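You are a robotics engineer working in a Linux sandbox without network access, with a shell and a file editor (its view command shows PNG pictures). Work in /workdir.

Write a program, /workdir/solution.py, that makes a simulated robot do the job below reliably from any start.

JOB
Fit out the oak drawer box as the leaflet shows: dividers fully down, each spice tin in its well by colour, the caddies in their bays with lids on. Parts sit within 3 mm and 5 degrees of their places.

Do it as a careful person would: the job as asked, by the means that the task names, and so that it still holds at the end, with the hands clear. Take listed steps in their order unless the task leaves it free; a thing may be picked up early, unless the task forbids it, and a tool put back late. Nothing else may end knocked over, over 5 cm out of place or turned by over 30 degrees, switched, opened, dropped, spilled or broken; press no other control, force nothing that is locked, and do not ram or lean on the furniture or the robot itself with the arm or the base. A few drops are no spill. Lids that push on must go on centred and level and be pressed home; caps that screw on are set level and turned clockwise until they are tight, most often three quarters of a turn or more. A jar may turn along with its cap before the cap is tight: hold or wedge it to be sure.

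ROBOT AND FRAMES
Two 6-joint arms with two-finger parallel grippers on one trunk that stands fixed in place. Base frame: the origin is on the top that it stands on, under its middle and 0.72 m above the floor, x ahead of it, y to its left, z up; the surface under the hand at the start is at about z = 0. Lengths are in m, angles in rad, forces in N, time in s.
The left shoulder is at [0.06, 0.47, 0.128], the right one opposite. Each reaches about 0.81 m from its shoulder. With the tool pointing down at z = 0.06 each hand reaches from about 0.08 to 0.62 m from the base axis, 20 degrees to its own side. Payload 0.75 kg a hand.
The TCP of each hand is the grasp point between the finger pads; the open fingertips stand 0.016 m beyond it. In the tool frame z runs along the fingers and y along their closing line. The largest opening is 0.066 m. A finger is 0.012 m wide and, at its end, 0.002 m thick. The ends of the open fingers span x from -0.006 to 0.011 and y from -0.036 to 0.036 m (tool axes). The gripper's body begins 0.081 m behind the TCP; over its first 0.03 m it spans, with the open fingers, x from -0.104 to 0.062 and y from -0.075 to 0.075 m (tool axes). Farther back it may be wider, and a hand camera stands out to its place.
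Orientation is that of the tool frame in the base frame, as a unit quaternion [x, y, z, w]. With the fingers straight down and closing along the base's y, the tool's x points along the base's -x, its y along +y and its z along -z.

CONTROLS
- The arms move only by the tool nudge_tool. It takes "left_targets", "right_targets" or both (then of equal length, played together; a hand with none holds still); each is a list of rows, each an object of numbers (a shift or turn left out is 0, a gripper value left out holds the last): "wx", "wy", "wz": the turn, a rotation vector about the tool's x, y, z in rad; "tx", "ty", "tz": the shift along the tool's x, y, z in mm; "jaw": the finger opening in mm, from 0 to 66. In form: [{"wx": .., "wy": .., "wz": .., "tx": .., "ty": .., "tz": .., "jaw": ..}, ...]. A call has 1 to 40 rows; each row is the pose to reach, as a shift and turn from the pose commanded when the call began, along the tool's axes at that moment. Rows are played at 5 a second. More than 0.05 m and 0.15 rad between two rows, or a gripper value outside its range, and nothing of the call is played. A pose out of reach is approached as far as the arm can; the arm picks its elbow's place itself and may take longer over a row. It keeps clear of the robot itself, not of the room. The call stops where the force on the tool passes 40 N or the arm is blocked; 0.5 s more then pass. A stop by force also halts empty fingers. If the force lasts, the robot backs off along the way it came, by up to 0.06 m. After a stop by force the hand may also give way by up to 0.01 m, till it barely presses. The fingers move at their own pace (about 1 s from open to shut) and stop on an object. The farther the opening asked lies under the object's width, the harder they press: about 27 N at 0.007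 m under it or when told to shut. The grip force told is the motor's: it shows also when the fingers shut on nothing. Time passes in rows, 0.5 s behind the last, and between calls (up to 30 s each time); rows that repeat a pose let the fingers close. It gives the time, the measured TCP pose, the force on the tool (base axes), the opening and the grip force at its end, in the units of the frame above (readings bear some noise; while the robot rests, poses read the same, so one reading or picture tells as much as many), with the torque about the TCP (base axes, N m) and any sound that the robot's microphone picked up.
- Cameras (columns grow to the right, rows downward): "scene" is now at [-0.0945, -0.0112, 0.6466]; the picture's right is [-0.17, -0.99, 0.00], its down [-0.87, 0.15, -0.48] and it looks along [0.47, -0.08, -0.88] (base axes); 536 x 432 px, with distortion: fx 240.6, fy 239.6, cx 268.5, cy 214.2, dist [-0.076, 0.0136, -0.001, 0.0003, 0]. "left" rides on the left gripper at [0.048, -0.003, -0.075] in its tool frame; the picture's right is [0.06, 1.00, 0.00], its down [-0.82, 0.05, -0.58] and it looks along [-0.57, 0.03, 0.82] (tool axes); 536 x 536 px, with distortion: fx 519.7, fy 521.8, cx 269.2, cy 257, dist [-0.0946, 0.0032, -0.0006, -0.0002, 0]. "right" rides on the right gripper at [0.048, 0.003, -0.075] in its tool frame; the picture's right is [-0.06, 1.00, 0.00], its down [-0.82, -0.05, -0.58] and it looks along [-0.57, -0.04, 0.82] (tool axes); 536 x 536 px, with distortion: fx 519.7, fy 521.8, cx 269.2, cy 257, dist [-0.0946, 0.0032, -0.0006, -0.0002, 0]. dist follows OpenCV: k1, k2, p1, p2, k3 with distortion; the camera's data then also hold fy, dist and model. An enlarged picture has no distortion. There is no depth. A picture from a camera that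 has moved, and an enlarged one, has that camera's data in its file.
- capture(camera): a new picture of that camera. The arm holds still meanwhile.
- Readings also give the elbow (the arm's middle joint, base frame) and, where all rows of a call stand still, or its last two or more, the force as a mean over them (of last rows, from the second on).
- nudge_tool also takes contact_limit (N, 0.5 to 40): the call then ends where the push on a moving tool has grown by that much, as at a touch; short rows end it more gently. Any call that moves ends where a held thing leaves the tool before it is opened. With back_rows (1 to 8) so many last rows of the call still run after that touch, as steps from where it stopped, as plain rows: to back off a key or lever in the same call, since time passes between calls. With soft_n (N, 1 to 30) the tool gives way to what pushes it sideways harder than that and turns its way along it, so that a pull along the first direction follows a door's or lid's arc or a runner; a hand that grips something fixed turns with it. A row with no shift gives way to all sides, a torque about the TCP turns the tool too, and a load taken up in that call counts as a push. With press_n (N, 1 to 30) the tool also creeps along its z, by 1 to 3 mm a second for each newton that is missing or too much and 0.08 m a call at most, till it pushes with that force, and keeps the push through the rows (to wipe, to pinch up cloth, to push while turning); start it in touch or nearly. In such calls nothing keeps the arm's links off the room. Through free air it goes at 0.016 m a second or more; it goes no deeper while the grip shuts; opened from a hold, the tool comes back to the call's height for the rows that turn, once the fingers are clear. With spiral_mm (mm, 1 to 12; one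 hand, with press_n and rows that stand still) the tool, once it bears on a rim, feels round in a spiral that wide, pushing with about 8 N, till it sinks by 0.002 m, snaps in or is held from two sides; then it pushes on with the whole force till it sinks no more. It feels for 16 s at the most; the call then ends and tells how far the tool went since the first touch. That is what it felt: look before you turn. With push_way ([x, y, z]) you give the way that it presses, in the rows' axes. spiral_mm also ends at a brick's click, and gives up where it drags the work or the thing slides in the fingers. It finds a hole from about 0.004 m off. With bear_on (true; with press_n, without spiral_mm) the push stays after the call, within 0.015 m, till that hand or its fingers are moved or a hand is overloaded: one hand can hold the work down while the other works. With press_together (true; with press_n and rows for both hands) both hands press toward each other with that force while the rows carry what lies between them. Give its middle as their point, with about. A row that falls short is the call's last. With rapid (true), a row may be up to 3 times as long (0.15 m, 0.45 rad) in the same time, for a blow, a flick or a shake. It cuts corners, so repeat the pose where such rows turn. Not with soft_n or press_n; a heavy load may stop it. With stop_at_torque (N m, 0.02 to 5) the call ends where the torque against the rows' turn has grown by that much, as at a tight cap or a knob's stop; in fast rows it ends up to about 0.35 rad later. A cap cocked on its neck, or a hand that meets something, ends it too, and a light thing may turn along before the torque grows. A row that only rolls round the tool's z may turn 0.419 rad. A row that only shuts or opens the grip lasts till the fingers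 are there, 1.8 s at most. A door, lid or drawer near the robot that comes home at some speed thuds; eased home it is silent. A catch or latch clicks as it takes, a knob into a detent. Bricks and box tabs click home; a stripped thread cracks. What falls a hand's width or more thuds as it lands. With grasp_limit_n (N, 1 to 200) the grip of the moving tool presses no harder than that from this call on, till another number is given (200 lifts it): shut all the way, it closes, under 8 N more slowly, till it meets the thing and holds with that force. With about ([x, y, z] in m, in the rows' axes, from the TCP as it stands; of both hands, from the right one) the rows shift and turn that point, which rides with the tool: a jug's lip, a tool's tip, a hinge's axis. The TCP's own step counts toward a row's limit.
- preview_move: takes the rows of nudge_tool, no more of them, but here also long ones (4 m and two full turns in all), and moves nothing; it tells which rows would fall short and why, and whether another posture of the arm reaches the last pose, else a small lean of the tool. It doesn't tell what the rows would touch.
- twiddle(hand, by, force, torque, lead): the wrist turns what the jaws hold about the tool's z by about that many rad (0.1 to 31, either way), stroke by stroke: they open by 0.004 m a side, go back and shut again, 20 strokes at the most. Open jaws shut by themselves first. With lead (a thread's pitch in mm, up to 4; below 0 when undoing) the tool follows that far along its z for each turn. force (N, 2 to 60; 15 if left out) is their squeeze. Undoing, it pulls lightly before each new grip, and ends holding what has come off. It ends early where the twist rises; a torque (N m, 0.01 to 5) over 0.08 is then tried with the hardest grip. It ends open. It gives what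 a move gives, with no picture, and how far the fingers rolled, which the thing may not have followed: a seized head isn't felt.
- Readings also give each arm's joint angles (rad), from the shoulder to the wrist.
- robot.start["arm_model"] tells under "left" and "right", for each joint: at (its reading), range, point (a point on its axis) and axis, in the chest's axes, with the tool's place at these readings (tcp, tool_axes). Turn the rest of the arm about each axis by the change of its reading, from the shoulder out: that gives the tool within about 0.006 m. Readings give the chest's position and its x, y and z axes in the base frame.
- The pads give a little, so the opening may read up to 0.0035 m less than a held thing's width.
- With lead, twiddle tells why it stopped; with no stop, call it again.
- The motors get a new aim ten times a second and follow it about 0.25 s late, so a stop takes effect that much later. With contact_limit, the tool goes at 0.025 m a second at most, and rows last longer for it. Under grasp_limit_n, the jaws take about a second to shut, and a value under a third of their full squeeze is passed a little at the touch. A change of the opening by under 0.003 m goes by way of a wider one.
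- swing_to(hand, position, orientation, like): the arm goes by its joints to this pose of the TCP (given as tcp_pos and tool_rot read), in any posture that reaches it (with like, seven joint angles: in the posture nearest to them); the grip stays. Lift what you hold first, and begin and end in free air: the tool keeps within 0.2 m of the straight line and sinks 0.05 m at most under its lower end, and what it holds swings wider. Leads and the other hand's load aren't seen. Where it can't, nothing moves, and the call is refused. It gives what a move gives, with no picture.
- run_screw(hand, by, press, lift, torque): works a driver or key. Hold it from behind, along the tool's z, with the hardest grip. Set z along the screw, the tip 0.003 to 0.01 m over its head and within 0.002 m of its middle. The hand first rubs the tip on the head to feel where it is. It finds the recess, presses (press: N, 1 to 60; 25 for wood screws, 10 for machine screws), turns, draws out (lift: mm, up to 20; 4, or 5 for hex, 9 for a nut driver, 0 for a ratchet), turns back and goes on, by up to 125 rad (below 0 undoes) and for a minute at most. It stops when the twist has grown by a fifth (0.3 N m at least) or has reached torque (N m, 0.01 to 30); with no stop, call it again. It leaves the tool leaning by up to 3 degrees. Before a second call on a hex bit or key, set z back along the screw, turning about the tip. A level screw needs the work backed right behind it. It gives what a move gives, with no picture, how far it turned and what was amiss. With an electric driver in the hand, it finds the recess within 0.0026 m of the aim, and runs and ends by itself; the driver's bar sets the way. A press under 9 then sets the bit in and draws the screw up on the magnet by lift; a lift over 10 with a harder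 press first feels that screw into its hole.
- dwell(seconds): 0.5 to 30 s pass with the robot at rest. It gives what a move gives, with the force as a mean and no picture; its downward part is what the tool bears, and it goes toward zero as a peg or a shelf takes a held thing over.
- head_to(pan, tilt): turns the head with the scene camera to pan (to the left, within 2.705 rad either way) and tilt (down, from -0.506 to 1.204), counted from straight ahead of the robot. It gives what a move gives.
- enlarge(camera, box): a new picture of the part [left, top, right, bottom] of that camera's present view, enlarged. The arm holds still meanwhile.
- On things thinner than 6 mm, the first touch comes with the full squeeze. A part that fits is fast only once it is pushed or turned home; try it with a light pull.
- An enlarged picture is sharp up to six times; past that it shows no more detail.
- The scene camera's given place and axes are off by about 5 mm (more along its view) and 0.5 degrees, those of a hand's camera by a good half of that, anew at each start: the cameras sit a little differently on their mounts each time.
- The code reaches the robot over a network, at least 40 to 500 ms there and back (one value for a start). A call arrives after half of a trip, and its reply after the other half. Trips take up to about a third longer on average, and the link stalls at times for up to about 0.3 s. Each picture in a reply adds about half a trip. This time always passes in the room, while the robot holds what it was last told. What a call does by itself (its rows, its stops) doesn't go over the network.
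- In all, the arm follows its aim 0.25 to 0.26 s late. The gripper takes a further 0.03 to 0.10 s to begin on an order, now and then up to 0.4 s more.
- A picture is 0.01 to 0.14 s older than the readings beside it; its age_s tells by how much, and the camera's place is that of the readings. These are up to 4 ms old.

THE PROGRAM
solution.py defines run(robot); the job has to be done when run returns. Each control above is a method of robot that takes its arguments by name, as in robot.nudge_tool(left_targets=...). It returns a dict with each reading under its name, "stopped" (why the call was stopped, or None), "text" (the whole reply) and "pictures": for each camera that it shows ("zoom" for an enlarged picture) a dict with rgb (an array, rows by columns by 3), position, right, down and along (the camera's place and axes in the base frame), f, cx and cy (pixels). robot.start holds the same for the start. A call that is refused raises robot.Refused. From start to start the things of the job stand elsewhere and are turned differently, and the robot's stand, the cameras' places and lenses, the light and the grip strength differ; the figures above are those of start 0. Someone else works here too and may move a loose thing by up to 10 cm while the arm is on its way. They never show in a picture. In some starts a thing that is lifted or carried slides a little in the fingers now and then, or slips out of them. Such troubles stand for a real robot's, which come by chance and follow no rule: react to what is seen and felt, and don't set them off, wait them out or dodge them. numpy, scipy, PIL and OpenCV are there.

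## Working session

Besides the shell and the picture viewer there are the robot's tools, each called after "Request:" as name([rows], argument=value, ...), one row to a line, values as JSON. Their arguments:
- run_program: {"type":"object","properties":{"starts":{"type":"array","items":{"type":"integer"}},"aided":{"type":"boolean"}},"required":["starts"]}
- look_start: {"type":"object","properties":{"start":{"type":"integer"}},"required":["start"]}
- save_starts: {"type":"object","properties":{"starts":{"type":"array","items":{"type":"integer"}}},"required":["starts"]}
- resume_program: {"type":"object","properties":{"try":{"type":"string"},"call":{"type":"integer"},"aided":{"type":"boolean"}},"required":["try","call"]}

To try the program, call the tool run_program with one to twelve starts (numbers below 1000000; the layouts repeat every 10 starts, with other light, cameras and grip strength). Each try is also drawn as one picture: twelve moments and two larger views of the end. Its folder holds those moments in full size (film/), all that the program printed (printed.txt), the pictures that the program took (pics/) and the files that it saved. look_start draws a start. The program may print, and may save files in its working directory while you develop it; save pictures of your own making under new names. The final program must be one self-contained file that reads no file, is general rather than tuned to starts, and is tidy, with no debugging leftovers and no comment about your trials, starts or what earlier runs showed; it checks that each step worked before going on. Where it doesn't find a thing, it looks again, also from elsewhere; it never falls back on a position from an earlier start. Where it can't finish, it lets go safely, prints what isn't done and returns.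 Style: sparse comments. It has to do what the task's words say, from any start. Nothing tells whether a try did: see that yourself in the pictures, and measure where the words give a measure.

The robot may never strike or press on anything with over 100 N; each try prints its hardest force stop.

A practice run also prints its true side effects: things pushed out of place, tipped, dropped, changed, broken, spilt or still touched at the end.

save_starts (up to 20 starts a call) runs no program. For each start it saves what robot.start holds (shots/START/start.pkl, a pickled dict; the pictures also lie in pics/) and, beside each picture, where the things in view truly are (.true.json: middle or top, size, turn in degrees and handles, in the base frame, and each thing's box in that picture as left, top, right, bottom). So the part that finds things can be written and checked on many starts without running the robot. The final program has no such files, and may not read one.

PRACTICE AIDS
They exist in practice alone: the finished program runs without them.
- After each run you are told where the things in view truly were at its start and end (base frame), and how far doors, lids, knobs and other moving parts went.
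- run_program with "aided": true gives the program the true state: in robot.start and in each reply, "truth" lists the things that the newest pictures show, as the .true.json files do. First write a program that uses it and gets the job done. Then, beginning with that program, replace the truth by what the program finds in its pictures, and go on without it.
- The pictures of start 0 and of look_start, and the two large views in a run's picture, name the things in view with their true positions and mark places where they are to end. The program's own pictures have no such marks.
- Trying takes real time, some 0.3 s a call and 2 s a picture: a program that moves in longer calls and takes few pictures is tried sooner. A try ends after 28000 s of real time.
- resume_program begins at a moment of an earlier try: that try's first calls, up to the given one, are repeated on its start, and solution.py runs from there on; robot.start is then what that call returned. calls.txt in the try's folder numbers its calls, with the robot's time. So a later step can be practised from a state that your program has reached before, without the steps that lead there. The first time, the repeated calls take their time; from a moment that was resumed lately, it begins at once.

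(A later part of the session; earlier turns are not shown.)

```bash
cd /workdir && cat src/h_job.py
```

```text
# ---------------------------------------------------------------- paths

def eased(rows):
    s = np.arange(1, rows + 1) / rows
    return 0.5 * s + 0.25 * (1 - np.cos(math.pi * s))


def line(A, B, step=0.02):
    d = gap(B, A)
    rows = math.ceil(max(np.linalg.norm(d[:3]) / step, np.linalg.norm(d[3:]) / 0.07, 1e-6))
    return [moved(A, d * s) for s in eased(rows)]


def arc(arm, A, B):
    """A level swing about the shoulder that turns the tool the way its wrist allows."""
    qa, qb = arm.joints(A), arm.joints(B)
    if qa is None or qb is None:
        raise Trouble(f"out of the {arm.name} arm's reach")
    yaw = qb[0] - qa[0] - qb[5] + qa[5]
    yaw += wrap(yaw_of(B @ inv(A)) - yaw)
    tilt = rotvec((rz(-yaw) @ B @ inv(A))[:3, :3])
    wrists = [T[:3, 3] - HAND * T[:3, 2] - SHOULDER[arm.name] for T in (A, B)]
    a, b = [np.array([math.hypot(w[0], w[1]), math.atan2(w[1], w[0]), T[2, 3]]) for w, T in zip(wrists, (A, B))]

    def at(s):
        r, bearing, z = a + (b - a) * s
        R = rz(yaw * s)[:3, :3] @ rot(tilt * s) @ A[:3, :3]
        p = SHOULDER[arm.name] + (r * math.cos(bearing), r * math.sin(bearing), 0) + HAND * R[:, 2]
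        return pose((p[0], p[1], z), R)

    steps = np.array([apart(at(s), at(s + 0.1)) for s in np.arange(10) / 10]).max(0) * 10
    return [at(s) for s in eased(max(1, math.ceil(max(steps / (0.022, 0.085)))))]


def inboard(arm, H, allowed=0.0):
    return shift(y=-arm.outward * max(0.0, jutting(arm, H) - allowed)) @ H


def leaned(arm, H, angle):
    """H, turned about the fingertips so that the wrist comes nearer to the shoulder."""
    tip = apply(H, (PAD_X, 0, TIP))
    axis = np.cross(tip - SHOULDER[arm.name], (0, 0, 1))
    return pose(tip, rot(axis / np.linalg.norm(axis) * angle)) @ pose(-tip) @ H


def off_base(thing):
    """The shift that frees a part which lies against an arm's base."""
    for p in SHOULDER.values():
        T = shift(*-p[:2]) @ thing.at()
        if KEEP_OUT.distance(apply(T, thing.shape.edges(np.ones(3))[0])).min() < 0:
            return shift(*T[:2, 3] / np.linalg.norm(T[:2, 3]) * 9 * MM, 2 * MM)
    return np.eye(4)


def hinged(spread, thing):
    """Covariance of a held thing's pose from deviations about the fingertips."""
    return pivoted(spread, thing.local[:3, 3] - (PAD_X, 0, 0.6 * TIP), np.eye(3))


# A part goes in by stages, each past a gate: the height (mm) at which it could catch on an edge.
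# Waypoints are offsets from its place in the box's axes: x, y, z in mm and a tilt in degrees.
# It passes one edge with room to spare, then leans on that side to pass the opposite one.
Stage = namedtuple("Stage", "gate waypoints look")


def stages(thing):
    kind = thing.kind
    if kind in ("dark", "cross"):
        k = 1 if thing.grasp.T[1, 3] > -5 * MM else -1
        route = [Stage(54, [(0, 1.2 * k, 61.2, 2.2 * k), (0, 1.2 * k, 53.5, 2.2 * k), (0, -1.8 * k, 53, 2.2 * k),
                            (0, -1.8 * k, 46, 1.0 * k)], True)]
        route += [Stage(19.5, [(0, 0, 22, 0), (0, 0, 14, 0)], False)] * (kind == "cross")
    elif kind == "twin":
        route = [Stage(54, [(1.5, 0, 56.5, 0), (1.5, 0, 49, 0)], True),
                 Stage(40, [(-1.8, 0, 42.5, 0), (-1.8, 0, 35, 0)], True)]
    elif kind == "rack":
        route = [Stage(54, [(-3, 2.5, 62, 2.2), (-3, 2.5, 53.5, 2.2), (-3, -2.5, 53, 2.2), (-3, -2.5, 47, 0.5)], False),
                 Stage(40, [(3, 0, 43, 0), (3, 0, 34, 0)], True)]
    elif kind == "caddy":
        x = 3 * (thing.seat[0, 3] < GROOVES[0] * MM)
        route = [Stage(54, [(x, -3, 58, 0), (x, -3, 47, 0)], False), Stage(40, [(-x, 2.8, 43, 0), (-x, 2.8, 34, 0)], False)]
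    elif kind == "tin":
        route = [Stage(22, [(0, 0, 24.5, 0), (0, 0, 17, 0)], False)]
    else:
        route = [Stage(6, [(0, 0, 8.5, 0), (0, 0, 1.5, 0)], True)]
    return route


# ---------------------------------------------------------------- the job

FINGERTIP = np.array([[0, 0, TIP]])
IN_HAND = np.array([2 * MM, 0.5 * MM, 1.5 * MM, 0.02, 0.04, 0.02])
PECKS = [(0, 0), (0, 0), (0.9, 0.9), (-0.9, -0.9), (0.9, -0.9), (-0.9, 0.9)]


class Job:
    def __init__(self, robot):
        self.world = World(robot)
        self.box = self.world.box

    def travel(self, arm, B, jaw=None, rest=2):
        """Up to cruising height, across, and down to B."""
        held = self.world.held(arm)
        low = np.r_[corners(held.shape, held.local) if held else FINGERTIP, BODY_POINTS]
        A = arm.at()
        clear = off_base(held) @ A if held else A
        up, over = [raised(T, max(0.0, CRUISE - 0.01 - apply(T, low)[:, 2].min())) for T in (clear, B)]
        if arm.joints(up) is None:
            up = next((H for H in (leaned(arm, up, a * DEG) for a in range(4, 30, 4)) if strain(arm, H) < math.inf), up)
        across = [inboard(arm, H, max(jutting(arm, A), jutting(arm, B))) for H in arc(arm, up, over)]
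        lift = [clear] * (apart(A, clear)[0] > MM).item() + line(clear, up, 0.012)
        arm.follow(lift + across + line(over, B, 0.012), jaw, rest, rest == 2)

    def park(self, arm):
        """Out of the way, with the hand camera on the box."""
        p = np.array([0.24, SHOULDER[arm.name][1], 0.27])
        bearing = math.atan2(*(self.box.at()[:3, 3] - p)[1::-1])
        H = shift(*p) @ rz(bearing) @ DOWN @ ry(-0.35)
        if max(apart(arm.at(), H)) > 0.05:
            self.travel(arm, H, rest=1)
        if arm.jaw < OPEN and not self.world.held(arm):
            arm.grip(OPEN, 2)

    def calibrate(self, arm):
        """Finds where the hand camera sits and how the joints are off, from a few views of the box."""
        centre = self.box.at()[:3, 3] + (0, 0, 0.03)
        bearing = math.atan2(*(centre - SHOULDER[arm.name])[1::-1])
        shots = []
        for swivel, pitch, jaw in ((-0.6, 0.3, OPEN), (0.0, 0.1, 0.05), (0.6, 0.3, OPEN)):
            for lean, distance in ((0, 0.3), (0.1, 0.32), (0.2, 0.34), (0.3, 0.4)):
                R = rz(bearing + arm.outward * swivel) @ DOWN @ ry(-pitch - lean)
                H = shift(*centre) @ R @ pose(-distance * arm.camera[:3, 2] - arm.camera[:3, 3])
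                if strain(arm, H) < 0.3:
                    self.travel(arm, raised(H, max(0.0, 0.13 - H[2, 3])), jaw)
                    shots.append((arm.picture(), arm.q, arm.width))
                    break
        arm.grip(0.0, 3)  # tells how hard the fingers can squeeze
        self.park(arm)
        shots.append((arm.picture(), arm.q, arm.width))

        def fingers(width):
            return lambda p: [("finger", FINGERS[k], inv(p["camera"]) @ shift(y=k * width / 2), SNUG) for k in (-1, 1)]

        fit = Fit({"camera": Unknown(arm.camera, [2 * MM] * 3 + [0.004] * 3)}, [(p, fingers(w)) for p, _, w in shots])
        if fit.solve(2):
            arm.camera = fit.poses["camera"]
        good = 0
        for picture, arm.q, arm.width in shots:
            fit = self.world.fit([picture], {arm: arm.spread()}, 3 if good else 8)
            if fit and fit.support()[1] > 0.55:
                self.world.accept(fit)
                good += 1
        return good >= 2

    def look_around(self):
        """Looks for missing things through the hand cameras, and from the head with the arms elsewhere."""
        world = self.world
        for bearing, radius in ((-75, 0.28), (-35, 0.26), (5, 0.2), (35, 0.2)):
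            for arm in world.arms:
                if any(t.local is None for t in world.parts if t not in world.dividers) and not world.held(arm):
                    H = shift(*SHOULDER[arm.name][:2], 0.26) @ rz(arm.outward * bearing * DEG) @ shift(radius) @ DOWN
                    self.travel(arm, inboard(arm, H))
                    world.find_missing([Overhead(arm.picture())])
                    world.find_missing(world.overview())
        for arm in world.arms:
            self.park(arm)

    def aim(self, arm, thing):
        """Makes sure through the hand camera that the thing lies as planned, and where exactly."""
        world, planned = self.world, thing.at()
        views = [arm.picture()]
        if thing.ways:
            views.append(world.zoom(corners(thing.shape, planned, 0.02)))
            world.tell_way_up(thing, views)
        fit = world.fit(views, {thing: thing.spread, **world.surroundings(thing, planned, views)}, 2)
        if not fit or fit.quality(thing.name) < (0.33 if thing.troubles else 0.42):
            world.refuted.append((thing.kind, planned))
            raise Lost("it is not where it was")
        others = [t.name for t in world.neighbours(thing, planned)]
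        if thing.troubles % 2 == 0 and any(fit.support(name)[0] > 40 and fit.quality(name) < 0.25 for name in others):
            raise Trouble("something near it has moved")
        world.accept(fit)
        if apart(thing.at(), planned)[1] > 0.3:
            raise Trouble("it lies another way up")

    def pick(self, arm, thing, grasp):
        self.world.before = self.world.snapshot()
        height = max(0.03, (0.112 if upright(thing.at()) else 0.1) - (thing.at() @ grasp.T)[2, 3])
        view = before_grip(thing.at(), grasp, height)
        aside = inboard(arm, shift(*(view[:3, :3] @ (0.025, 0, -0.03))[:2]) @ view)
        easy = strain(arm, aside) < strain(arm, view) + 0.5 and clearance(BODY_POINTS, aside, self.world.fixtures) > 0.02
        view = aside if easy and upright(thing.at()) else view
        thing.missed.append(thing.at() @ grasp.T)
        self.travel(arm, view, OPEN)
        self.aim(arm, thing)
        if thing.origin is None or (thing.parent is None and thing not in self.world.dividers):
            thing.origin = thing.at()
        above, near, H = [before_grip(thing.at(), grasp, h) for h in (height, 0.03, 0)]
        arm.follow(line(arm.at(), above) + line(above, near), grasp.wide)
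        arm.settle(near, FINGERTIP, 2 * MM)
        arm.follow(line(near, H, 0.008))
        self.close(arm, thing, grasp)
        thing.missed.clear()

    def close(self, arm, thing, grasp):
        T = thing.at()
        if apart(arm.at(), T @ grasp.T)[0] > 7 * MM:
            raise Trouble("the fingers met something")
        arm.settle(T @ grasp.T, FINGERTIP, 1.2 * MM, 3)
        arm.grip(max(0.0, grasp.width - 12 * MM), 3)
        if not grasp.holds(arm):
            raise Trouble("the grip missed")
        d = gap(inv(arm.at()) @ T @ grasp.T, np.eye(4)) * (1, 0, 1, 0, 1, 0)
        thing.grasp, thing.failures = copy.copy(grasp), 0
        thing.grasp.T = grasp.T @ grasp.give
        thing.parent, thing.local = arm, moved(np.eye(4), d) @ inv(thing.grasp.T)

    def measure(self, arm, thing, place):
        """Finds hand, held part and box in new pictures of all three cameras; gives these, or None if it cannot."""
        world, other = self.world, self.world.other(arm)
        if arm.width < thing.grasp.width and not thing.grasp.holds(arm):
            raise Dropped("it has left the fingers")
        area = np.r_[corners(thing.shape, thing.at(), 0.04), corners(thing.shape, place, 0.04)]
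        close_by = apart(other.at(), thing.at())[0] < 0.2
        views = [arm.picture(), world.zoom(area), other.picture(None if close_by else area)]
        before, best, bar = thing.local, None, 0.33
        for attempt, (slid, pushed, effort) in enumerate(((1, 1, 3), (4, 16, 10), (2, 4, 6))):
            if attempt == 2:
                seeds = [shift(PAD_X, 0, 0.6 * TIP + slide) @ ry(pitch * DEG) @ rz(yaw * DEG) @ shift(-PAD_X, 0, -0.6 * TIP)
                         @ before for pitch in range(-45, 46, 15) for slide in (-0.007, 0, 0.007) for yaw in (-12, 0, 12)]
                world.best_pose(thing, views[:2], seeds, lambda t: hinged(IN_HAND * 3, t))
            spreads = {arm: arm.spread(), other: other.spread(), thing: hinged(IN_HAND * slid, thing),
                       self.box: level(0.3 * MM * pushed, 0.002 * pushed)}
            if thing.host in world.parts:
                spreads[thing.host] = level(0.4 * MM, 0.004)
            fit = world.fit(views, spreads, effort)
            if fit and fit.quality(thing.name) > bar and (fit.support("box")[0] < 60 or fit.quality("box") > 0.45):
                best, bar = fit, fit.quality(thing.name) + 0.05
                if bar > 0.55:
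                    break
        thing.local = before
        if best:
            world.accept(best)
            thing.grasp.T = inv(thing.local)
        return best and views

    def sight(self, arm, thing, place):
        views, seen = self.measure(arm, thing, place), thing.local
        if not views:
            thing.failures += 1
            raise Trouble("lost sight of it or of the box")
        if thing.ways and thing in self.world.dividers:
            self.world.tell_way_up(thing, views)
            if apart(thing.local, seen)[1] > 1:
                thing.grasp.T = inv(thing.local)
                raise Trouble("it is held another way up")
            thing.local = seen

    def height(self, thing):
        """How far (mm) the part's highest end is above where it belongs."""
        feet = corners(thing.shape, np.eye(4))[:4]
        return (apply(thing.at(), feet) - apply(thing.place(), feet))[:, 2].max() / MM

    def wedged(self, thing):
        """Whether a divider has canted in its grooves; pushing on would only turn it in the fingers."""
        low_enough = self.height(thing) < (36 if thing.kind == "twin" else 44)
        return thing in self.world.dividers and low_enough and abs(thing.at()[2, 1]) > 2 * DEG

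    def waypoint(self, thing, x, y, z, tilt):
        axes = self.box.at()[:3, :3]
        return moved(thing.place(), np.r_[axes @ (x, y, z) * MM, axes[:, 0] * tilt * DEG]) @ inv(thing.local)

    def sink(self, arm, thing, H, target):
        """Pushes on gently while the part keeps going down."""
        for extra in (2, 4):
            before = self.height(thing)
            if before < target:
                break
            arm.follow([raised(H, -extra * MM)])
            if self.height(thing) > before - 0.8:
                break

    def pass_stage(self, arm, thing, stage, peck):
        poses = [self.waypoint(thing, x + peck[0], y + peck[1], z, tilt) for x, y, z, tilt in stage.waypoints]
        aligned = raised(poses[0], max(0.0, arm.at()[2, 3] - poses[0][2, 3] - 4 * MM))
        arm.follow(line(arm.at(), aligned, 0.006) + line(aligned, poses[0], 0.008))
        arm.settle(poses[0], corners(thing.shape, thing.local)[:4], 1.2 * MM)
        arm.follow([H for A, B in zip(poses, poses[1:]) for H in line(A, B, 2 * MM)])
        if thing.kind not in ("tin", "lid"):
            self.sink(arm, thing, poses[-1], stage.gate - 3.5)
        if stage.look or self.height(thing) > stage.gate - 3.2:
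            self.measure(arm, thing, thing.place())
        return self.height(thing) < stage.gate - 2

    def go_home(self, arm, thing):
        home = self.waypoint(thing, 0, 0, -2.5, 0)
        aligned = raised(home, max(0.0, arm.at()[2, 3] - home[2, 3] - 2 * MM))
        arm.follow(line(arm.at(), aligned, 0.003) + line(aligned, home, 0.005))
        self.sink(arm, thing, home, 1.2)
        if thing.kind != "lid":
            self.measure(arm, thing, thing.place())
        return self.height(thing) < (1.8 if thing in self.world.dividers else 3)

    def lower_in(self, arm, thing):
        route = stages(thing)
        x, y, z, tilt = route[0].waypoints[0]
        self.travel(arm, self.waypoint(thing, x, y, 72 if thing.kind == "tin" else z + 12, tilt))
        self.sight(arm, thing, thing.place())
        if not Planner(self.world, thing).still_fits(arm):
            raise Trouble("it has shifted in the fingers")
        for stage in route:
            if not any(self.pass_stage(arm, thing, stage, peck) or self.wedged(thing) for peck in PECKS):
                thing.failures += 1
                for way in thing.ways[:1]:
                    way[1] -= 8
                raise Trouble("it did not go in")
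        any(self.wedged(thing) or self.go_home(arm, thing) for _ in range(3))

    def set_down(self, arm, thing, T):
        self.travel(arm, raised(T, 0.025) @ inv(thing.local))
        self.measure(arm, thing, T)
        H = raised(T, -2 * MM) @ inv(thing.local)
        arm.follow(line(arm.at(), raised(H, 0.022), 0.006) + line(raised(H, 0.022), H, 0.005))
        thing.stops += 1
        self.let_go(arm, thing, None)
        if np.abs(thing.local[2, :3]).max() < 0.98:
            raise Lost("it was put down askew")

    def let_go(self, arm, thing, parent):
        arm.follow([arm.at()], rest=0)
        thing.put(thing.at(), parent)
        thing.failures = 0
        arm.grip(thing.grasp.loose, 2)
        self.park(arm)

    def hand_over(self, thing, giver, meeting, taker, grasp):
        wide = thing.grasp.wide
        self.travel(giver, meeting @ inv(thing.local))
        view = meeting @ grasp.T @ shift(z=-0.05)
        wait = homeward(taker, view, 0.12)
        self.travel(taker, wait, OPEN)
        try:
            taker.follow(line(wait, view))
            self.sight(giver, thing, meeting)
            H = thing.at() @ grasp.T
            near = H @ shift(z=-0.035)
            taker.follow(line(taker.at(), near), grasp.wide)
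            taker.follow(line(near, H, 0.008))
            self.close(taker, thing, grasp)
        finally:
            free = giver if thing.parent is taker else taker
            free.grip(wide, 3)
            A = free.at()
            B = A @ shift(z=-0.05)
            free.follow(line(A, B, 0.012) + line(B, homeward(free, B, 0.12)), rest=0)
            self.park(free)

    def stroke(self, arm, H, way, depth):
        """Bears down with shut fingertips and moves along the way."""
        above, down = raised(H, 0.02), raised(H, -depth)
        self.travel(arm, above, 0.0)
        arm.settle(above, FINGERTIP, 1.5 * MM)
        arm.follow(line(above, down, 0.003) + line(down, pose(way) @ down, 0.003))
        self.park(arm)

    def press(self, thing):
        """Pushes down the higher end of a divider."""
        T = thing.at()
        end = apply(T, (0, 0.08 * np.clip(T[2, 1] / 0.01, -1, 1), 0.04))
        self.stroke(*Planner(self.world, thing).stroking([(end, np.zeros(3))]), (8 + 0.7 * min(self.height(thing), 12)) * MM)

    def drag(self, thing):
        """Draws a fallen part out of a tight place."""
        planner = Planner(self.world, thing)
        arm, H, way = planner.stroking(planner.drags())
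        self.stroke(arm, H, way, 7 * MM)
        thing.put(pose(way) @ thing.at(), thing.parent)

    def check(self, things):
        """Looks whether the parts sit at their places."""
        world = self.world
        views = world.views(np.concatenate([corners(t.shape, t.at(), 0.05) for t in things]))
        for thing in things:
            thing.done, felt, best, bar = False, thing.at(), None, 0.33
            for T, move, rise in ((thing.place(), 1, 0), (felt, 1, 1), (felt, 4, 4)):
                if move == 1 or bar < 0.55:
                    thing.put(T, self.box)
                    spreads = {thing: level(0.8 * MM * move, 0.01 * move, 2 * MM * rise, 0.012 * rise),
                               self.box: level(0.5 * MM * move, 0.003 * move)}
                    fit = world.fit(views, {**spreads, **{arm: arm.spread() for arm in world.arms}}, 2 * move)
                    if fit and fit.quality(thing.name) > bar:
                        best, bar = fit, fit.quality(thing.name) + 0.04
            if best:
                world.accept(best)
                distance, angle = apart(thing.at(), thing.place())
                thing.done = distance < 2.8 * MM and angle < 4 * DEG and self.height(thing) < 2.2
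            if thing.done:
                top = corners(thing.shape, thing.at())[4:].mean(0) - corners(thing.shape, thing.place())[4:].mean(0)
                swivel = wrap(yaw_of(thing.at()) - yaw_of(thing.place()))
                thing.put(moved(thing.place(), np.r_[top[:2], 0, 0, 0, swivel]), self.box)

    def open_goals(self, thing):
        world = self.world
        if thing.kind == "tin":
            goals = [(rack, inv(rack.seat) @ PLACES["tin"][world.tins.index(thing)]) for rack in [world.rack] if rack.done]
        elif thing.kind == "lid":
            goals = [(caddy, shift(z=48 * MM)) for caddy in world.caddies if caddy.done]
        else:
            goals = [(self.box, seat) for seat in PLACES[thing.kind]]
        taken = [t.at() for t in world.parts if t.done and t.kind == thing.kind]
        return [(host, seat) for host, seat in goals if all(apart(host.at() @ seat, T)[0] > 0.01 for T in taken)]

    def fit_part(self, thing):
        """Takes a part one step on: into its place, or into a better grip."""
        try:
            plan = Planner(self.world, thing).plan(self.open_goals(thing))
        except Stuck:
            if thing.ways and thing.parent not in self.world.arms:
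                self.drag(thing)
            raise
        arm, grasp = plan.first
        if thing.parent is not arm:
            self.pick(arm, thing, grasp)
        if plan.meeting is not None:
            self.hand_over(thing, arm, plan.meeting, *plan.last)
            arm = plan.last[0]
        if plan.stop is not None:
            self.set_down(arm, thing, plan.stop)
        if plan.goal is not None:
            thing.host, thing.seat = plan.goal
            self.lower_in(arm, thing)
            self.let_go(arm, thing, self.box)
            self.check([thing])
            for _ in range(3):
                if not thing.done and thing in self.world.dividers and self.height(thing) < (38 if thing.kind == "twin" else 48):
                    self.press(thing)
                    self.check([thing])

    def recover(self, thing, trouble):
        world = self.world
        if isinstance(trouble, Dropped):
            thing.put(thing.at())
        for arm in world.arms:
            if not world.held(arm) and arm.jaw < arm.width - MM:
                arm.grip(min(OPEN, arm.width + 8 * MM), 3)
            self.park(arm)
        lost = isinstance(trouble, Lost) and thing.local is not None and thing.parent not in world.arms
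        world.refresh(thing if lost else None)
        if thing.local is None:
            self.look_around()

    def complete(self, thing):
        trouble = Lost("it has not been seen") if thing.local is None else None
        stuck = 0
        for _ in range(14):
            try:
                if trouble:
                    self.recover(thing, trouble)
                    trouble = None
                if thing.done or thing.local is None or not self.open_goals(thing):
                    return
                self.fit_part(thing)
            except Exception as new_trouble:
                trouble = new_trouble
                print(f"{thing.name}: {trouble}")
                thing.troubles += 1
                stuck += isinstance(trouble, Stuck)
                if stuck == 4:
                    return

    def begin(self):
        world = self.world
        for x, y in ((0.2, 0.517), (0.3, 0.55), (0.24, 0.45)):
            for arm in world.arms:
                arm.swing(shift(x, y * arm.outward, 0.26) @ DOWN)
            try:
                world.survey()
                break
            except Trouble as trouble:
                print(trouble)
        else:
            raise Trouble("the kit was not found")
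        for arm in world.arms:
            if not any(self.calibrate(arm) for _ in range(2)):
                raise Trouble(f"the {arm.name} hand camera did not make out the box")
        self.look_around()

    def in_the_way(self, thing):
        """Whether the later parts cannot go in while this one is not in its place."""
        if thing in self.world.dividers or thing.parent is not None:
            return True
        return thing.last_seen is not None and apart(thing.last_seen[0], self.box.at())[0] < 0.24

    def fit_out(self):
        world = self.world
        for _ in range(3):
            for thing in world.parts:
                self.complete(thing)
                if not thing.done and self.in_the_way(thing):
                    return
            for group in (world.tins, world.lids):
                if any(t.done for t in group):
                    self.check([t for t in group if t.done])
            if all(t.done for t in world.parts):
                return

    def finish(self):
        """Puts down whatever is still held and clears the hands."""
        for arm in self.world.arms * 3:
            thing = self.world.held(arm)
            try:
                if thing:
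                    plans = Planner(self.world, thing).by_letting_go(arm, thing.grasp)
                    self.set_down(arm, thing, min(plans, key=lambda p: p.cost).stop)
                elif self.box.local is not None:
                    self.park(arm)
            except Exception as trouble:
                print(f"{arm.name} arm: {trouble}")


def run(robot):
    job = Job(robot)
    try:
        job.begin()
        job.fit_out()
    except Exception as trouble:
        print(trouble)
    job.finish()
    left = [t.name for t in job.world.parts if not t.done]
    print("Not done: " + ", ".join(left) if left else "The drawer box is fitted out.")
```

```bash
cd /workdir && cat src/f_world.py
```

```text
# ---------------------------------------------------------------- what is where

SNUG = -0.15 * MM
MAT = 2 * MM


def level(move, swivel, rise=0.0, tilt=0.0):
    return np.diag([move, move, rise, tilt, tilt, swivel]) ** 2


def pivoted(deviations, offset, axes):
    """Covariance of a pose that shifts along the axes and turns about a pivot, from which it lies at the offset."""
    x, y, z = offset
    A = np.kron(np.eye(2), axes)
    A[:3, 3:] = [[0, z, -y], [-z, 0, x], [y, -x, 0]] @ axes
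    return A @ np.diag(np.square(deviations)) @ A.T


def tumbled(thing, scale=1.0):
    """Covariance of the pose of a thing that need not stand level."""
    T = thing.local
    deviations = np.array([3 * MM, 4 * MM, 3 * MM, 0.04, 0.15, 0.05]) * scale
    return pivoted(deviations, T[:3, 3] - corners(thing.shape, T).mean(0), T[:3, :3])


def standing(_):
    return level(3 * MM, 0.07, 0.5 * MM)


def resting(shape, R):
    """The pose of a shape that is turned by R and lies on the worktop, centred on the origin."""
    P = corners(shape, R)
    return shift(*-P.mean(0)[:2], -P[:, 2].min()) @ R


def grounded(shape, T):
    """T, or the pose next to it in which the shape lies flat on the worktop."""
    axis = T[:3, np.abs(T[2, :3]).argmax()]
    lean = np.cross(axis * np.sign(axis[2]), (0, 0, 1))
    middle = corners(shape, T).mean(0)
    flat = shift(*middle[:2]) @ resting(shape, pose(R=rot(lean) @ T[:3, :3]))
    return flat if np.linalg.norm(lean) < 0.12 and middle[2] - corners(shape, flat).mean(0)[2] < 5 * MM else T


def about_middle(shape, R):
    middle = pose(corners(shape, np.eye(4)).mean(0))
    return middle @ R @ inv(middle)


def flips(kind):
    """The turns that hardly change a part's outline."""
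    half = [turn(axis, math.pi) for axis in (1, 0, 2)]
    turns = {"caddy": [ry(a * DEG) for a in (90, 180, 270)], "tin": half[:1], "lid": [], "rack": []}.get(kind, half)
    return [about_middle(SHAPES[kind], R) for R in [np.eye(4)] + turns]


def core(shape):
    """Points well inside a solid."""
    lo, hi = corners(shape, np.eye(4))[[0, -1]]
    P = np.random.default_rng(0).uniform(lo, hi, (8000, 3))
    return P[shape.distance(P) < -2 * MM][:400]


class Thing:
    """Its pose is kept relative to what carries it: nothing, the box or a hand."""

    def __init__(self, name, kind, colour):
        self.name, self.kind, self.colour, self.shape = name, kind, colour, SHAPES[kind]
        self.parent = self.local = self.grasp = None
        self.origin = self.host = self.seat = None
        self.spread = level(0.7 * MM, 0.01, 0.3 * MM)
        self.done, self.stops, self.troubles, self.failures = False, 0, 0, 0
        self.missed = []
        self.last_seen = None  # while it is lost: its last pose and a scene picture from before
        self.ways = []  # after a fall: each of its flips with the evidence for it

    def at(self, poses=()):
        T = poses[self.name] if self.name in poses else self.local
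        return T if self.parent is None else self.parent.at(poses) @ T

    def place(self):
        """Where it belongs: at its seat in the box, the rack or a caddy."""
        return self.host.at() @ self.seat

    def put(self, T, parent=None):
        self.parent, self.local = parent, T if parent is None else inv(parent.at()) @ T


class World:
    def __init__(self, robot):
        self.robot = robot
        self.arms = [Arm(robot, side) for side in SHOULDER]
        self.box, self.stand = Thing("box", "box", "oak"), Thing("stand", "stand", "oak")
        self.dividers = [Thing(name, name.split()[0], "brown" if "dark" in name else "oak") for name in STAND_SLOTS]
        self.rack = Thing("rack", "rack", "brown")
        self.tins = [Thing(colour + " tin", "tin", colour) for colour in TIN_COLOURS]
        self.caddies = [Thing(f"caddy {i}", "caddy", "oak") for i in (1, 2, 3)]
        self.lids = [Thing(f"lid {i}", "lid", "brown") for i in (1, 2, 3)]
        self.parts = self.dividers + [self.rack] + self.tins + self.caddies + self.lids
        self.fixtures = [(POLE, np.eye(4))] + [(ARM_BASE, shift(*p[:2])) for p in SHOULDER.values()]
        self.head = self.head_fix = self.tint = self.before = None
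        self.refuted = []

    def things(self):
        known = [t for t in [self.box, self.stand] + self.parts if t.local is not None]
        return [t for t in known if t.parent is not self.box or self.box in known]

    def held(self, arm):
        return next((t for t in self.parts if t.parent is arm), None)

    def other(self, arm):
        return self.arms[1 - self.arms.index(arm)]

    def snapshot(self):
        picture = Picture(self.robot.capture(camera="scene")["pictures"]["scene"])
        picture.cam = self.head_fix @ picture.cam
        return picture

    def zoom(self, points):
        """An enlarged scene picture that shows the points."""
        picture = enlarged(self.robot, "scene", self.head, apply(inv(self.head.cam), points))
        picture.cam = self.head_fix @ picture.cam
        self.tint = picture.tint = picture.tint if self.tint is None else self.tint
        return picture

    def layout(self, picture):
        """Lays out everything that the picture may show."""
        carrier, rest = picture.carrier, {arm.name: arm.at() for arm in self.arms}
        back = inv(rest[carrier.name] @ carrier.camera if carrier else picture.cam)
        near = []
        for thing in self.things():
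            uv = picture.project(apply(back, corners(thing.shape, thing.at(rest), 0.02)))
            if (uv.max(0) > 0).all() and (uv.min(0) < (picture.width, picture.height)).all():
                near.append(thing)

        def lay_out(poses):
            poses = {**rest, **poses}
            back = inv(poses[carrier.name] @ carrier.camera if carrier else poses.get("head", picture.cam))
            out = [(t.name if t.name in poses or t is self.box or t.done else None, t.shape, back @ t.at(poses), SNUG)
                   for t in near]
            for arm in self.arms:
                for i, (shape, T) in enumerate(arm.solids(poses)[:2 if arm is carrier else 6]):
                    out.append((None, shape, back @ T, MM if i < 2 else 3 * MM))
            return out + [(None, shape, back @ T, 0.0) for shape, T in self.fixtures[1:]]

        return picture, lay_out

    def fit(self, views, spreads, effort=1):
        """Fits the poses of the things and arms that have a spread; changes nothing yet."""
        unknowns = {x.name: Unknown(x.at() if x in self.arms else x.local, s) for x, s in spreads.items()}
        fit = Fit(unknowns, [self.layout(view) for view in views])
        if not (unknowns and fit.solve(effort)):
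            return None
        for i, view in enumerate(views if len(views) > 1 else ()):
            arm, (count, share) = view.carrier, fit.support("box", i)
            if arm in spreads and not self.held(arm) and count > 100 and share < 0.75:
                alone = self.fit([view], {arm: spreads[arm] + level(3 * MM, 0.012, 3 * MM, 0.012)}, 6)
                if alone and alone.support("box")[1] > share + 0.12:
                    unknowns[arm.name].T = alone.poses[arm.name]
                    fit.solve(effort)
        return fit

    def accept(self, fit):
        for thing in self.things():
            thing.local = fit.poses.get(thing.name, thing.local)
        for arm in self.arms:
            if arm.name in fit.poses:
                arm.learn(fit.poses[arm.name], fit.cov[arm.name])

    def neighbours(self, thing, T):
        loose = [t for t in self.parts if t.parent is None and t.local is not None and t is not thing]
        return sorted(loose, key=lambda t: apart(t.at(), T)[0])[:3]

    def surroundings(self, thing, T, views):
        """Spreads of what else has to be fitted to place a thing near T from these views."""
        return {**{v.carrier: v.carrier.spread() for v in views if v.carrier},
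                **{t: t.spread for t in self.neighbours(thing, T)}}

    def best_pose(self, thing, views, seeds, spread, effort=1):
        """Moves the thing to the best fit that begins at any of the seeds; tells its quality."""
        best = 0.0, seeds[len(seeds) // 2]
        for thing.local in seeds:
            fit = self.fit(views, {thing: spread(thing)}, effort)
            if fit:
                count = fit.support(thing.name)[0]
                quality = (fit.quality(thing.name) * count + 20) / (count + 100)
                best = max(best, (quality, fit.poses[thing.name]), key=lambda x: x[0])
        thing.local = best[1]
        return best[0]

    def overview(self):
        self.tint = None
        return [Overhead(self.zoom([(x, y, z) for x in (-0.03, 0.66) for y in ys for z in (0, 0.07)]))
                for ys in ((-0.3, 0.3), (0.14, 0.68), (-0.78, -0.18))]

    def guesses(self, maps, group, colour, step, count, change=None):
        """Likely poses where the picture has changed, or else beside the known things."""
        taken = [corners(t.shape, t.at(), 0.008) for t in self.things()]
        yaws = np.arange(0, 180, step) * DEG
        found, best = [], []
        for m in maps:
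            found += m.candidates(group, colour, yaws, count, 0.6 + change.at(m.plane(0.02)) if change else m.outside(taken))
        for _, T in sorted(found, key=lambda x: -x[0]):
            if all(apart(T, B)[0] > 0.012 or apart(T, B)[1] > 0.3 for B, _ in best):
                best.append((T, best_map(maps, T).picture))
        return best[:count]

    def rate(self, thing, T, picture, spread=standing):
        """Fits a thing near the guess T and tells how well edges and colour bear that out."""
        thing.put(T)
        fit = self.fit([picture], {thing: spread(thing)})
        thing.local = None
        if fit is None:
            return 0.0, T
        T = fit.poses[thing.name]
        tone = colour_match(picture, thing.shape, T, thing.colour)
        in_view = min(1.0, fit.support(thing.name)[0] / (0.025 * picture.focal[0]))
        return fit.quality(thing.name) * in_view * min(1.0, tone / 0.35) * self.trust(thing, T), T

    def trust(self, thing, T):
        """Less than 1 where a closer look has failed, or far from where the thing was lost."""
        far = thing.last_seen is not None and math.dist(T[:2, 3], thing.last_seen[0][:2, 3]) > 0.22 and thing.kind != "tin"
        return 0.7 ** far * 0.9 ** sum(kind == thing.kind and apart(T, B)[0] < 5 * MM for kind, B in self.refuted)

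    def find_box(self, maps):
        box, rated, before = self.box, [], self.box.local
        box.local = None
        for T, picture in self.guesses(maps[:1], [(box.shape, shift(z=MAT))], "oak", 2.5, 3):
            turns = [T @ rz(k * math.pi / 2) @ shift(z=MAT) for k in range(4)]
            front = [(x * MM, 139 * MM, 74 * MM) for x in range(-140, 141, 10)]
            greens = [sample(picture.log, picture.project(apply(inv(picture.cam) @ B, front))) for B in turns]
            T = turns[int(np.argmax([(g[:, 1] - g[:, 0]).mean() for g in greens]))]
            box.put(T)
            fit = self.fit([picture], {box: level(10 * MM, 0.04, 6 * MM, 0.01)}, 3)
            if fit:
                rated.append((fit.support(box.name)[1], fit.poses[box.name]))
        T = max(rated, key=lambda x: x[0], default=(0, box.local))[1]
        box.put(shift(*T[:2, 3], MAT) @ rz(yaw_of(T)))
        picture = self.zoom(corners(box.shape, box.local, 0.01))
        fit = Fit({"head": Unknown(picture.cam, level(0, 0, 8 * MM, 0.01)), "box": Unknown(box.local, level(6 * MM, 0.01))},
                  [self.layout(picture)])
        if not fit.solve(4) or fit.support("box")[1] < 0.5:
            box.local = before
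            raise Trouble("the drawer box was not found")
        self.accept(fit)
        self.correct_head(fit.poses["head"] @ inv(picture.cam), maps)

    def correct_head(self, change, maps):
        self.head_fix = change @ self.head_fix
        for picture in [self.head] + [m.picture for m in maps]:
            picture.cam = change @ picture.cam
        maps[:] = [Overhead(m.picture) for m in maps]

    def find_stand(self, maps):
        slots = {t: shift(STAND_SLOTS[t.name] * MM, 0, 6 * MM) for t in self.dividers}
        slots[self.stand] = np.eye(4)
        rated = []
        for guess, picture in self.guesses(maps[:1], [(t.shape, slots[t]) for t in self.dividers], "oak", 3, 6):
            back = inv(picture.cam)
            fit = Fit({"all": Unknown(guess, level(6 * MM, 0.03))},
                      [(picture, lambda p: [("all", t.shape, back @ p["all"] @ T, SNUG) for t, T in slots.items()])])
            if fit.solve(1):
                for T in (fit.poses["all"], fit.poses["all"] @ rz(math.pi)):
                    tones = [colour_match(picture, t.shape, T @ slots[t], t.colour) for t in self.dividers]
                    rated.append((fit.support()[1] + 0.5 * min(tones), T))
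        score, T = max(rated, key=lambda x: x[0], default=(0, None))
        if score < 0.55:
            raise Trouble("the dividers were not found")
        for thing, slot in slots.items():
            thing.put(T @ slot)

    def find_loose(self, maps, things):
        """Finds like things that stand upright on the worktop."""
        first = things[0]
        step = {"tin": 180, "rack": 4}.get(first.kind, 7.5)
        guesses = self.guesses(maps, [(first.shape, np.eye(4))], first.colour, step, 4 * len(things) + (step < 180) * 6)
        rated = sorted((self.rate(first, T, picture) for T, picture in guesses), key=lambda x: -x[0])
        missing = list(things)
        for score, T in rated:
            if missing and all(t.local is None or apart(T, t.local)[0] > 0.05 for t in things):
                if not maps[0].picture.carrier:
                    score, T = self.rate(first, T, self.zoom(corners(first.shape, T, 0.025)))
                if score > 0.42:
                    missing.pop().put(T)

    def find_missing(self, maps):
        for things in [[t] for t in self.tins] + [[self.rack], self.caddies, self.lids]:
            missing = [t for t in things if t.local is None]
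            if missing:
                self.find_loose(maps, missing)
        for arm in self.arms:
            outermost = max(t.at()[1, 3] * arm.outward for t in self.things())
            arm.side_limit = max(arm.side_limit, outermost + 0.08)

    def survey(self):
        self.robot.head_to(pan=-0.08, tilt=1.02)
        self.head_fix = np.eye(4)
        self.head = self.before = self.snapshot()
        maps = self.overview()
        self.find_box(maps)
        self.find_stand(maps)
        self.find_missing(maps)

    def glance(self, thing, picture):
        """Whether a picture shows the thing where it is thought to be."""
        fit = self.fit([picture], {thing: level(1.5 * MM, 0.02)}, 0)
        if fit is None or fit.support(thing.name)[0] < 10:
            return True
        return fit.quality(thing.name) > 0.35 and colour_match(picture, thing.shape, thing.at(), thing.colour) > 0.25

    def views(self, area):
        """Pictures of an area from the scene camera and from each hand that faces it."""
        facing = [arm for arm in self.arms
                  if arm.wide.inside(arm.wide.project(apply(inv(arm.at() @ arm.camera), area.mean(0))))]
        return [self.zoom(area)] + [arm.picture(area) for arm in facing]

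    def overlap(self, thing, T):
        """The share of a thing at T that would be inside others."""
        P = apply(T, core(thing.shape))
        solids = [(t.shape, t.at()) for t in self.things() if t is not thing] + self.fixtures
        return np.any([shape.distance(apply(inv(S), P)) < 0 for shape, S in solids], 0).mean()

    def landed(self, thing, T):
        """The lowest pose with room for the thing on the scene camera's line of sight to T."""
        sight = self.head.cam[:3, 3] - corners(thing.shape, T).mean(0)
        poses = (pose(sight / sight[2] * z * MM) @ T for z in range(0, 76, 3))
        return next((B for B in poses if self.overlap(thing, B) < 0.015), T)

    def explain_away(self, picture):
        """Lets the edges of the known things count for little."""
        solids = [item[1:] for item in self.layout(picture)[1]({})]
        for shape, T, _ in solids:
            for u, v in visible_edges(picture, shape, T, solids, 2)[1] if shape in SHAPES.values() else ():
                cv2.circle(picture.weight, (round(u), round(v)), 2, 0.35, -1)
        return picture

    def evidence(self, thing, picture, poses):
        """How strongly the picture's edges speak for a fitted pose."""
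        items = self.layout(picture)[1](poses)
        for T in (T for name, _, T, _ in items if name == thing.name):
            _, uv, tangent, _ = visible_edges(picture, CLOSE_UP[thing.kind], T, [item[1:] for item in items], 2)
            if len(uv):
                _, miss, plain = edge_table(picture, uv, tangent, 4)
                return (plain[:, 5] / (1 + (miss[:, 5] / 1.8) ** 2) - 0.3).sum()
        return 0.0

    def tell_way_up(self, thing, views):
        """Weighs a fallen thing's flips against each other and takes the likeliest."""
        T, outlines, fitted = thing.local, [], []
        for F, _ in thing.ways:
            thing.local = T @ F
            fit = self.fit(views, {thing: tumbled(thing, 0.4), **self.surroundings(thing, thing.at(), views)}, 2)
            outlines.append((fit.poses, fit.poses[thing.name] @ inv(F)) if fit else ({}, T))
        for way in thing.ways:
            votes = [sum(self.evidence(thing, view, {**poses, thing.name: B @ way[0]}) for view in views)
                     for poses, B in outlines]
            way[1] = 0.8 * way[1] + max(votes)
            fitted.append(outlines[int(np.argmax(votes))][1] @ way[0])
        best = int(np.argmax([votes for _, votes in thing.ways]))
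        thing.local = fitted[best]
        thing.put(grounded(thing.shape, thing.at()), thing.parent)
        thing.ways = [[inv(thing.ways[best][0]) @ F, votes] for F, votes in thing.ways[best:] + thing.ways[:best]]

    def fallen_guesses(self, thing, last, maps, change):
        shape = thing.shape
        maps = [Overhead(self.explain_away(m.picture)) for m in maps]
        rolls = {"tin": (0, 90), "caddy": (0, 45, 90, 270), "lid": (0,), "rack": (0,)}.get(thing.kind, range(0, 180, 30))
        seeds = [shift(z=min(0.0, z * MM - last[2, 3])) @ last for z in (21, 6, 32, 50, 62)]
        for R in [ry(a * DEG) for a in rolls] + [rx(90 * DEG), rx(-90 * DEG)] * (thing.kind == "caddy"):
            rest, step = resting(shape, R), 3 if thing in self.dividers + [self.rack] else 9
            seeds += [self.landed(thing, T @ rest) for T, _ in self.guesses(maps, [(shape, rest)], thing.colour, step, 4, change)]
        rated = [self.rate(thing, T, best_map(maps, T).picture, tumbled) for T in seeds]
        rated = [(score + 0.2 * change.at(apply(T, core(shape))).mean(), T) for score, T in rated if self.overlap(thing, T) < 0.1]
        best = [T for _, T in sorted(rated, key=lambda x: -x[0])]
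        return best[:1] + seeds[:1] + [thing.origin] * (thing.origin is not None) + best[1:8]

    def inspect(self, thing, seeds, change):
        """Looks closely at guesses that lie near each other; gives the best score and its pose."""
        thing.local = None
        views = self.views(corners(thing.shape, seeds[0], 0.05))
        fit = self.fit(views, self.surroundings(thing, seeds[0], views), 2)
        if fit and fit.support()[1] > 0.55:
            self.accept(fit)
        views = [self.explain_away(view) for view in views]

        def scored(seed):
            score = self.best_pose(thing, views, [seed @ F for F in flips(thing.kind)], tumbled, 3)
            T = thing.local
            score *= min(1.0, colour_match(views[0], thing.shape, T, thing.colour) / 0.2) * self.trust(thing, T)
            back = any(B is not None and math.dist(*[corners(thing.shape, C).mean(0) for C in (B, T)]) < near
                       for B, near in ((thing.origin, 0.008), (thing.last_seen[0], 0.02)))
            score += 0.15 * max(back, change.at(apply(T, core(thing.shape))).mean()) - 0.03 * (np.abs(T[2, :3]).max() < 0.99)
            return score * (self.overlap(thing, T) < 0.1), T

        best = max(map(scored, seeds), key=lambda x: x[0])
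        if best[0] < 0.6:
            seeds = any_way_up([Overhead(view) for view in views], thing.shape, best[1] if best[0] > 0.35 else seeds[0])
            best = max([best, *map(scored, seeds)], key=lambda x: x[0])
        return best

    def find_fallen(self, thing, maps):
        """Finds a thing that may lie any way up, also on others."""
        last, before = thing.last_seen
        change = Change(before, self.snapshot())
        groups = {}
        for T in self.fallen_guesses(thing, last, maps, change):
            middle = tuple(corners(thing.shape, T).mean(0))
            groups.setdefault(next((m for m in groups if math.dist(m, middle) < 0.045), middle), []).append(T)
        best = 0.42, None
        for seeds in list(groups.values())[:5]:
            if best[0] < 0.66:
                best = max(best, self.inspect(thing, seeds, change), key=lambda x: x[0])
        thing.local = best[1]

    def refresh(self, lost=None):
        """Looks over the worktop and finds again whatever has moved, above all the lost thing."""
        if lost:
            self.forget(lost)
        maps = self.overview()
        fit = self.fit([self.zoom(corners(self.box.shape, self.box.local, 0.01))], {self.box: level(3 * MM, 0.02)}, 2)
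        if fit and fit.quality("box") > 0.45:
            self.accept(fit)
        else:
            self.find_box(maps)
        for thing in self.things():
            loose = thing in self.parts and thing.parent is None and thing not in self.dividers
            if loose and not self.glance(thing, best_map(maps, thing.at()).picture):
                self.forget(thing)
        self.find_missing(maps)
        for thing in (t for t in self.parts if t.last_seen):
            if thing.local is None:
                self.find_fallen(thing, maps)
            if thing.local is not None:
                if thing is lost or thing.local[2, 2] < 0.95:
                    self.after_fall(thing, thing.last_seen[0])
                thing.last_seen = None

    def forget(self, thing):
        thing.last_seen = thing.at(), self.before
        thing.parent = thing.local = None

    def after_fall(self, thing, last):
        """Settles which way up a thing has come to lie; the less it would have had to turn, the likelier."""
        if thing.kind == "tin":
            thing.local = thing.local @ rz(math.atan2(thing.local[2, 1], thing.local[2, 0]))
        axes = [1, 2] if thing in self.dividers else [2]
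        thing.ways = [[F, 2.5 * np.sum(((thing.local @ F) * last)[:3, axes])] for F in flips(thing.kind)]
        self.tell_way_up(thing, self.views(corners(thing.shape, thing.local, 0.02)))
        if np.abs(apply(inv(self.box.at()), thing.local[:3, 3])[:2]).max() < 0.14:
            thing.put(thing.local, self.box)
```

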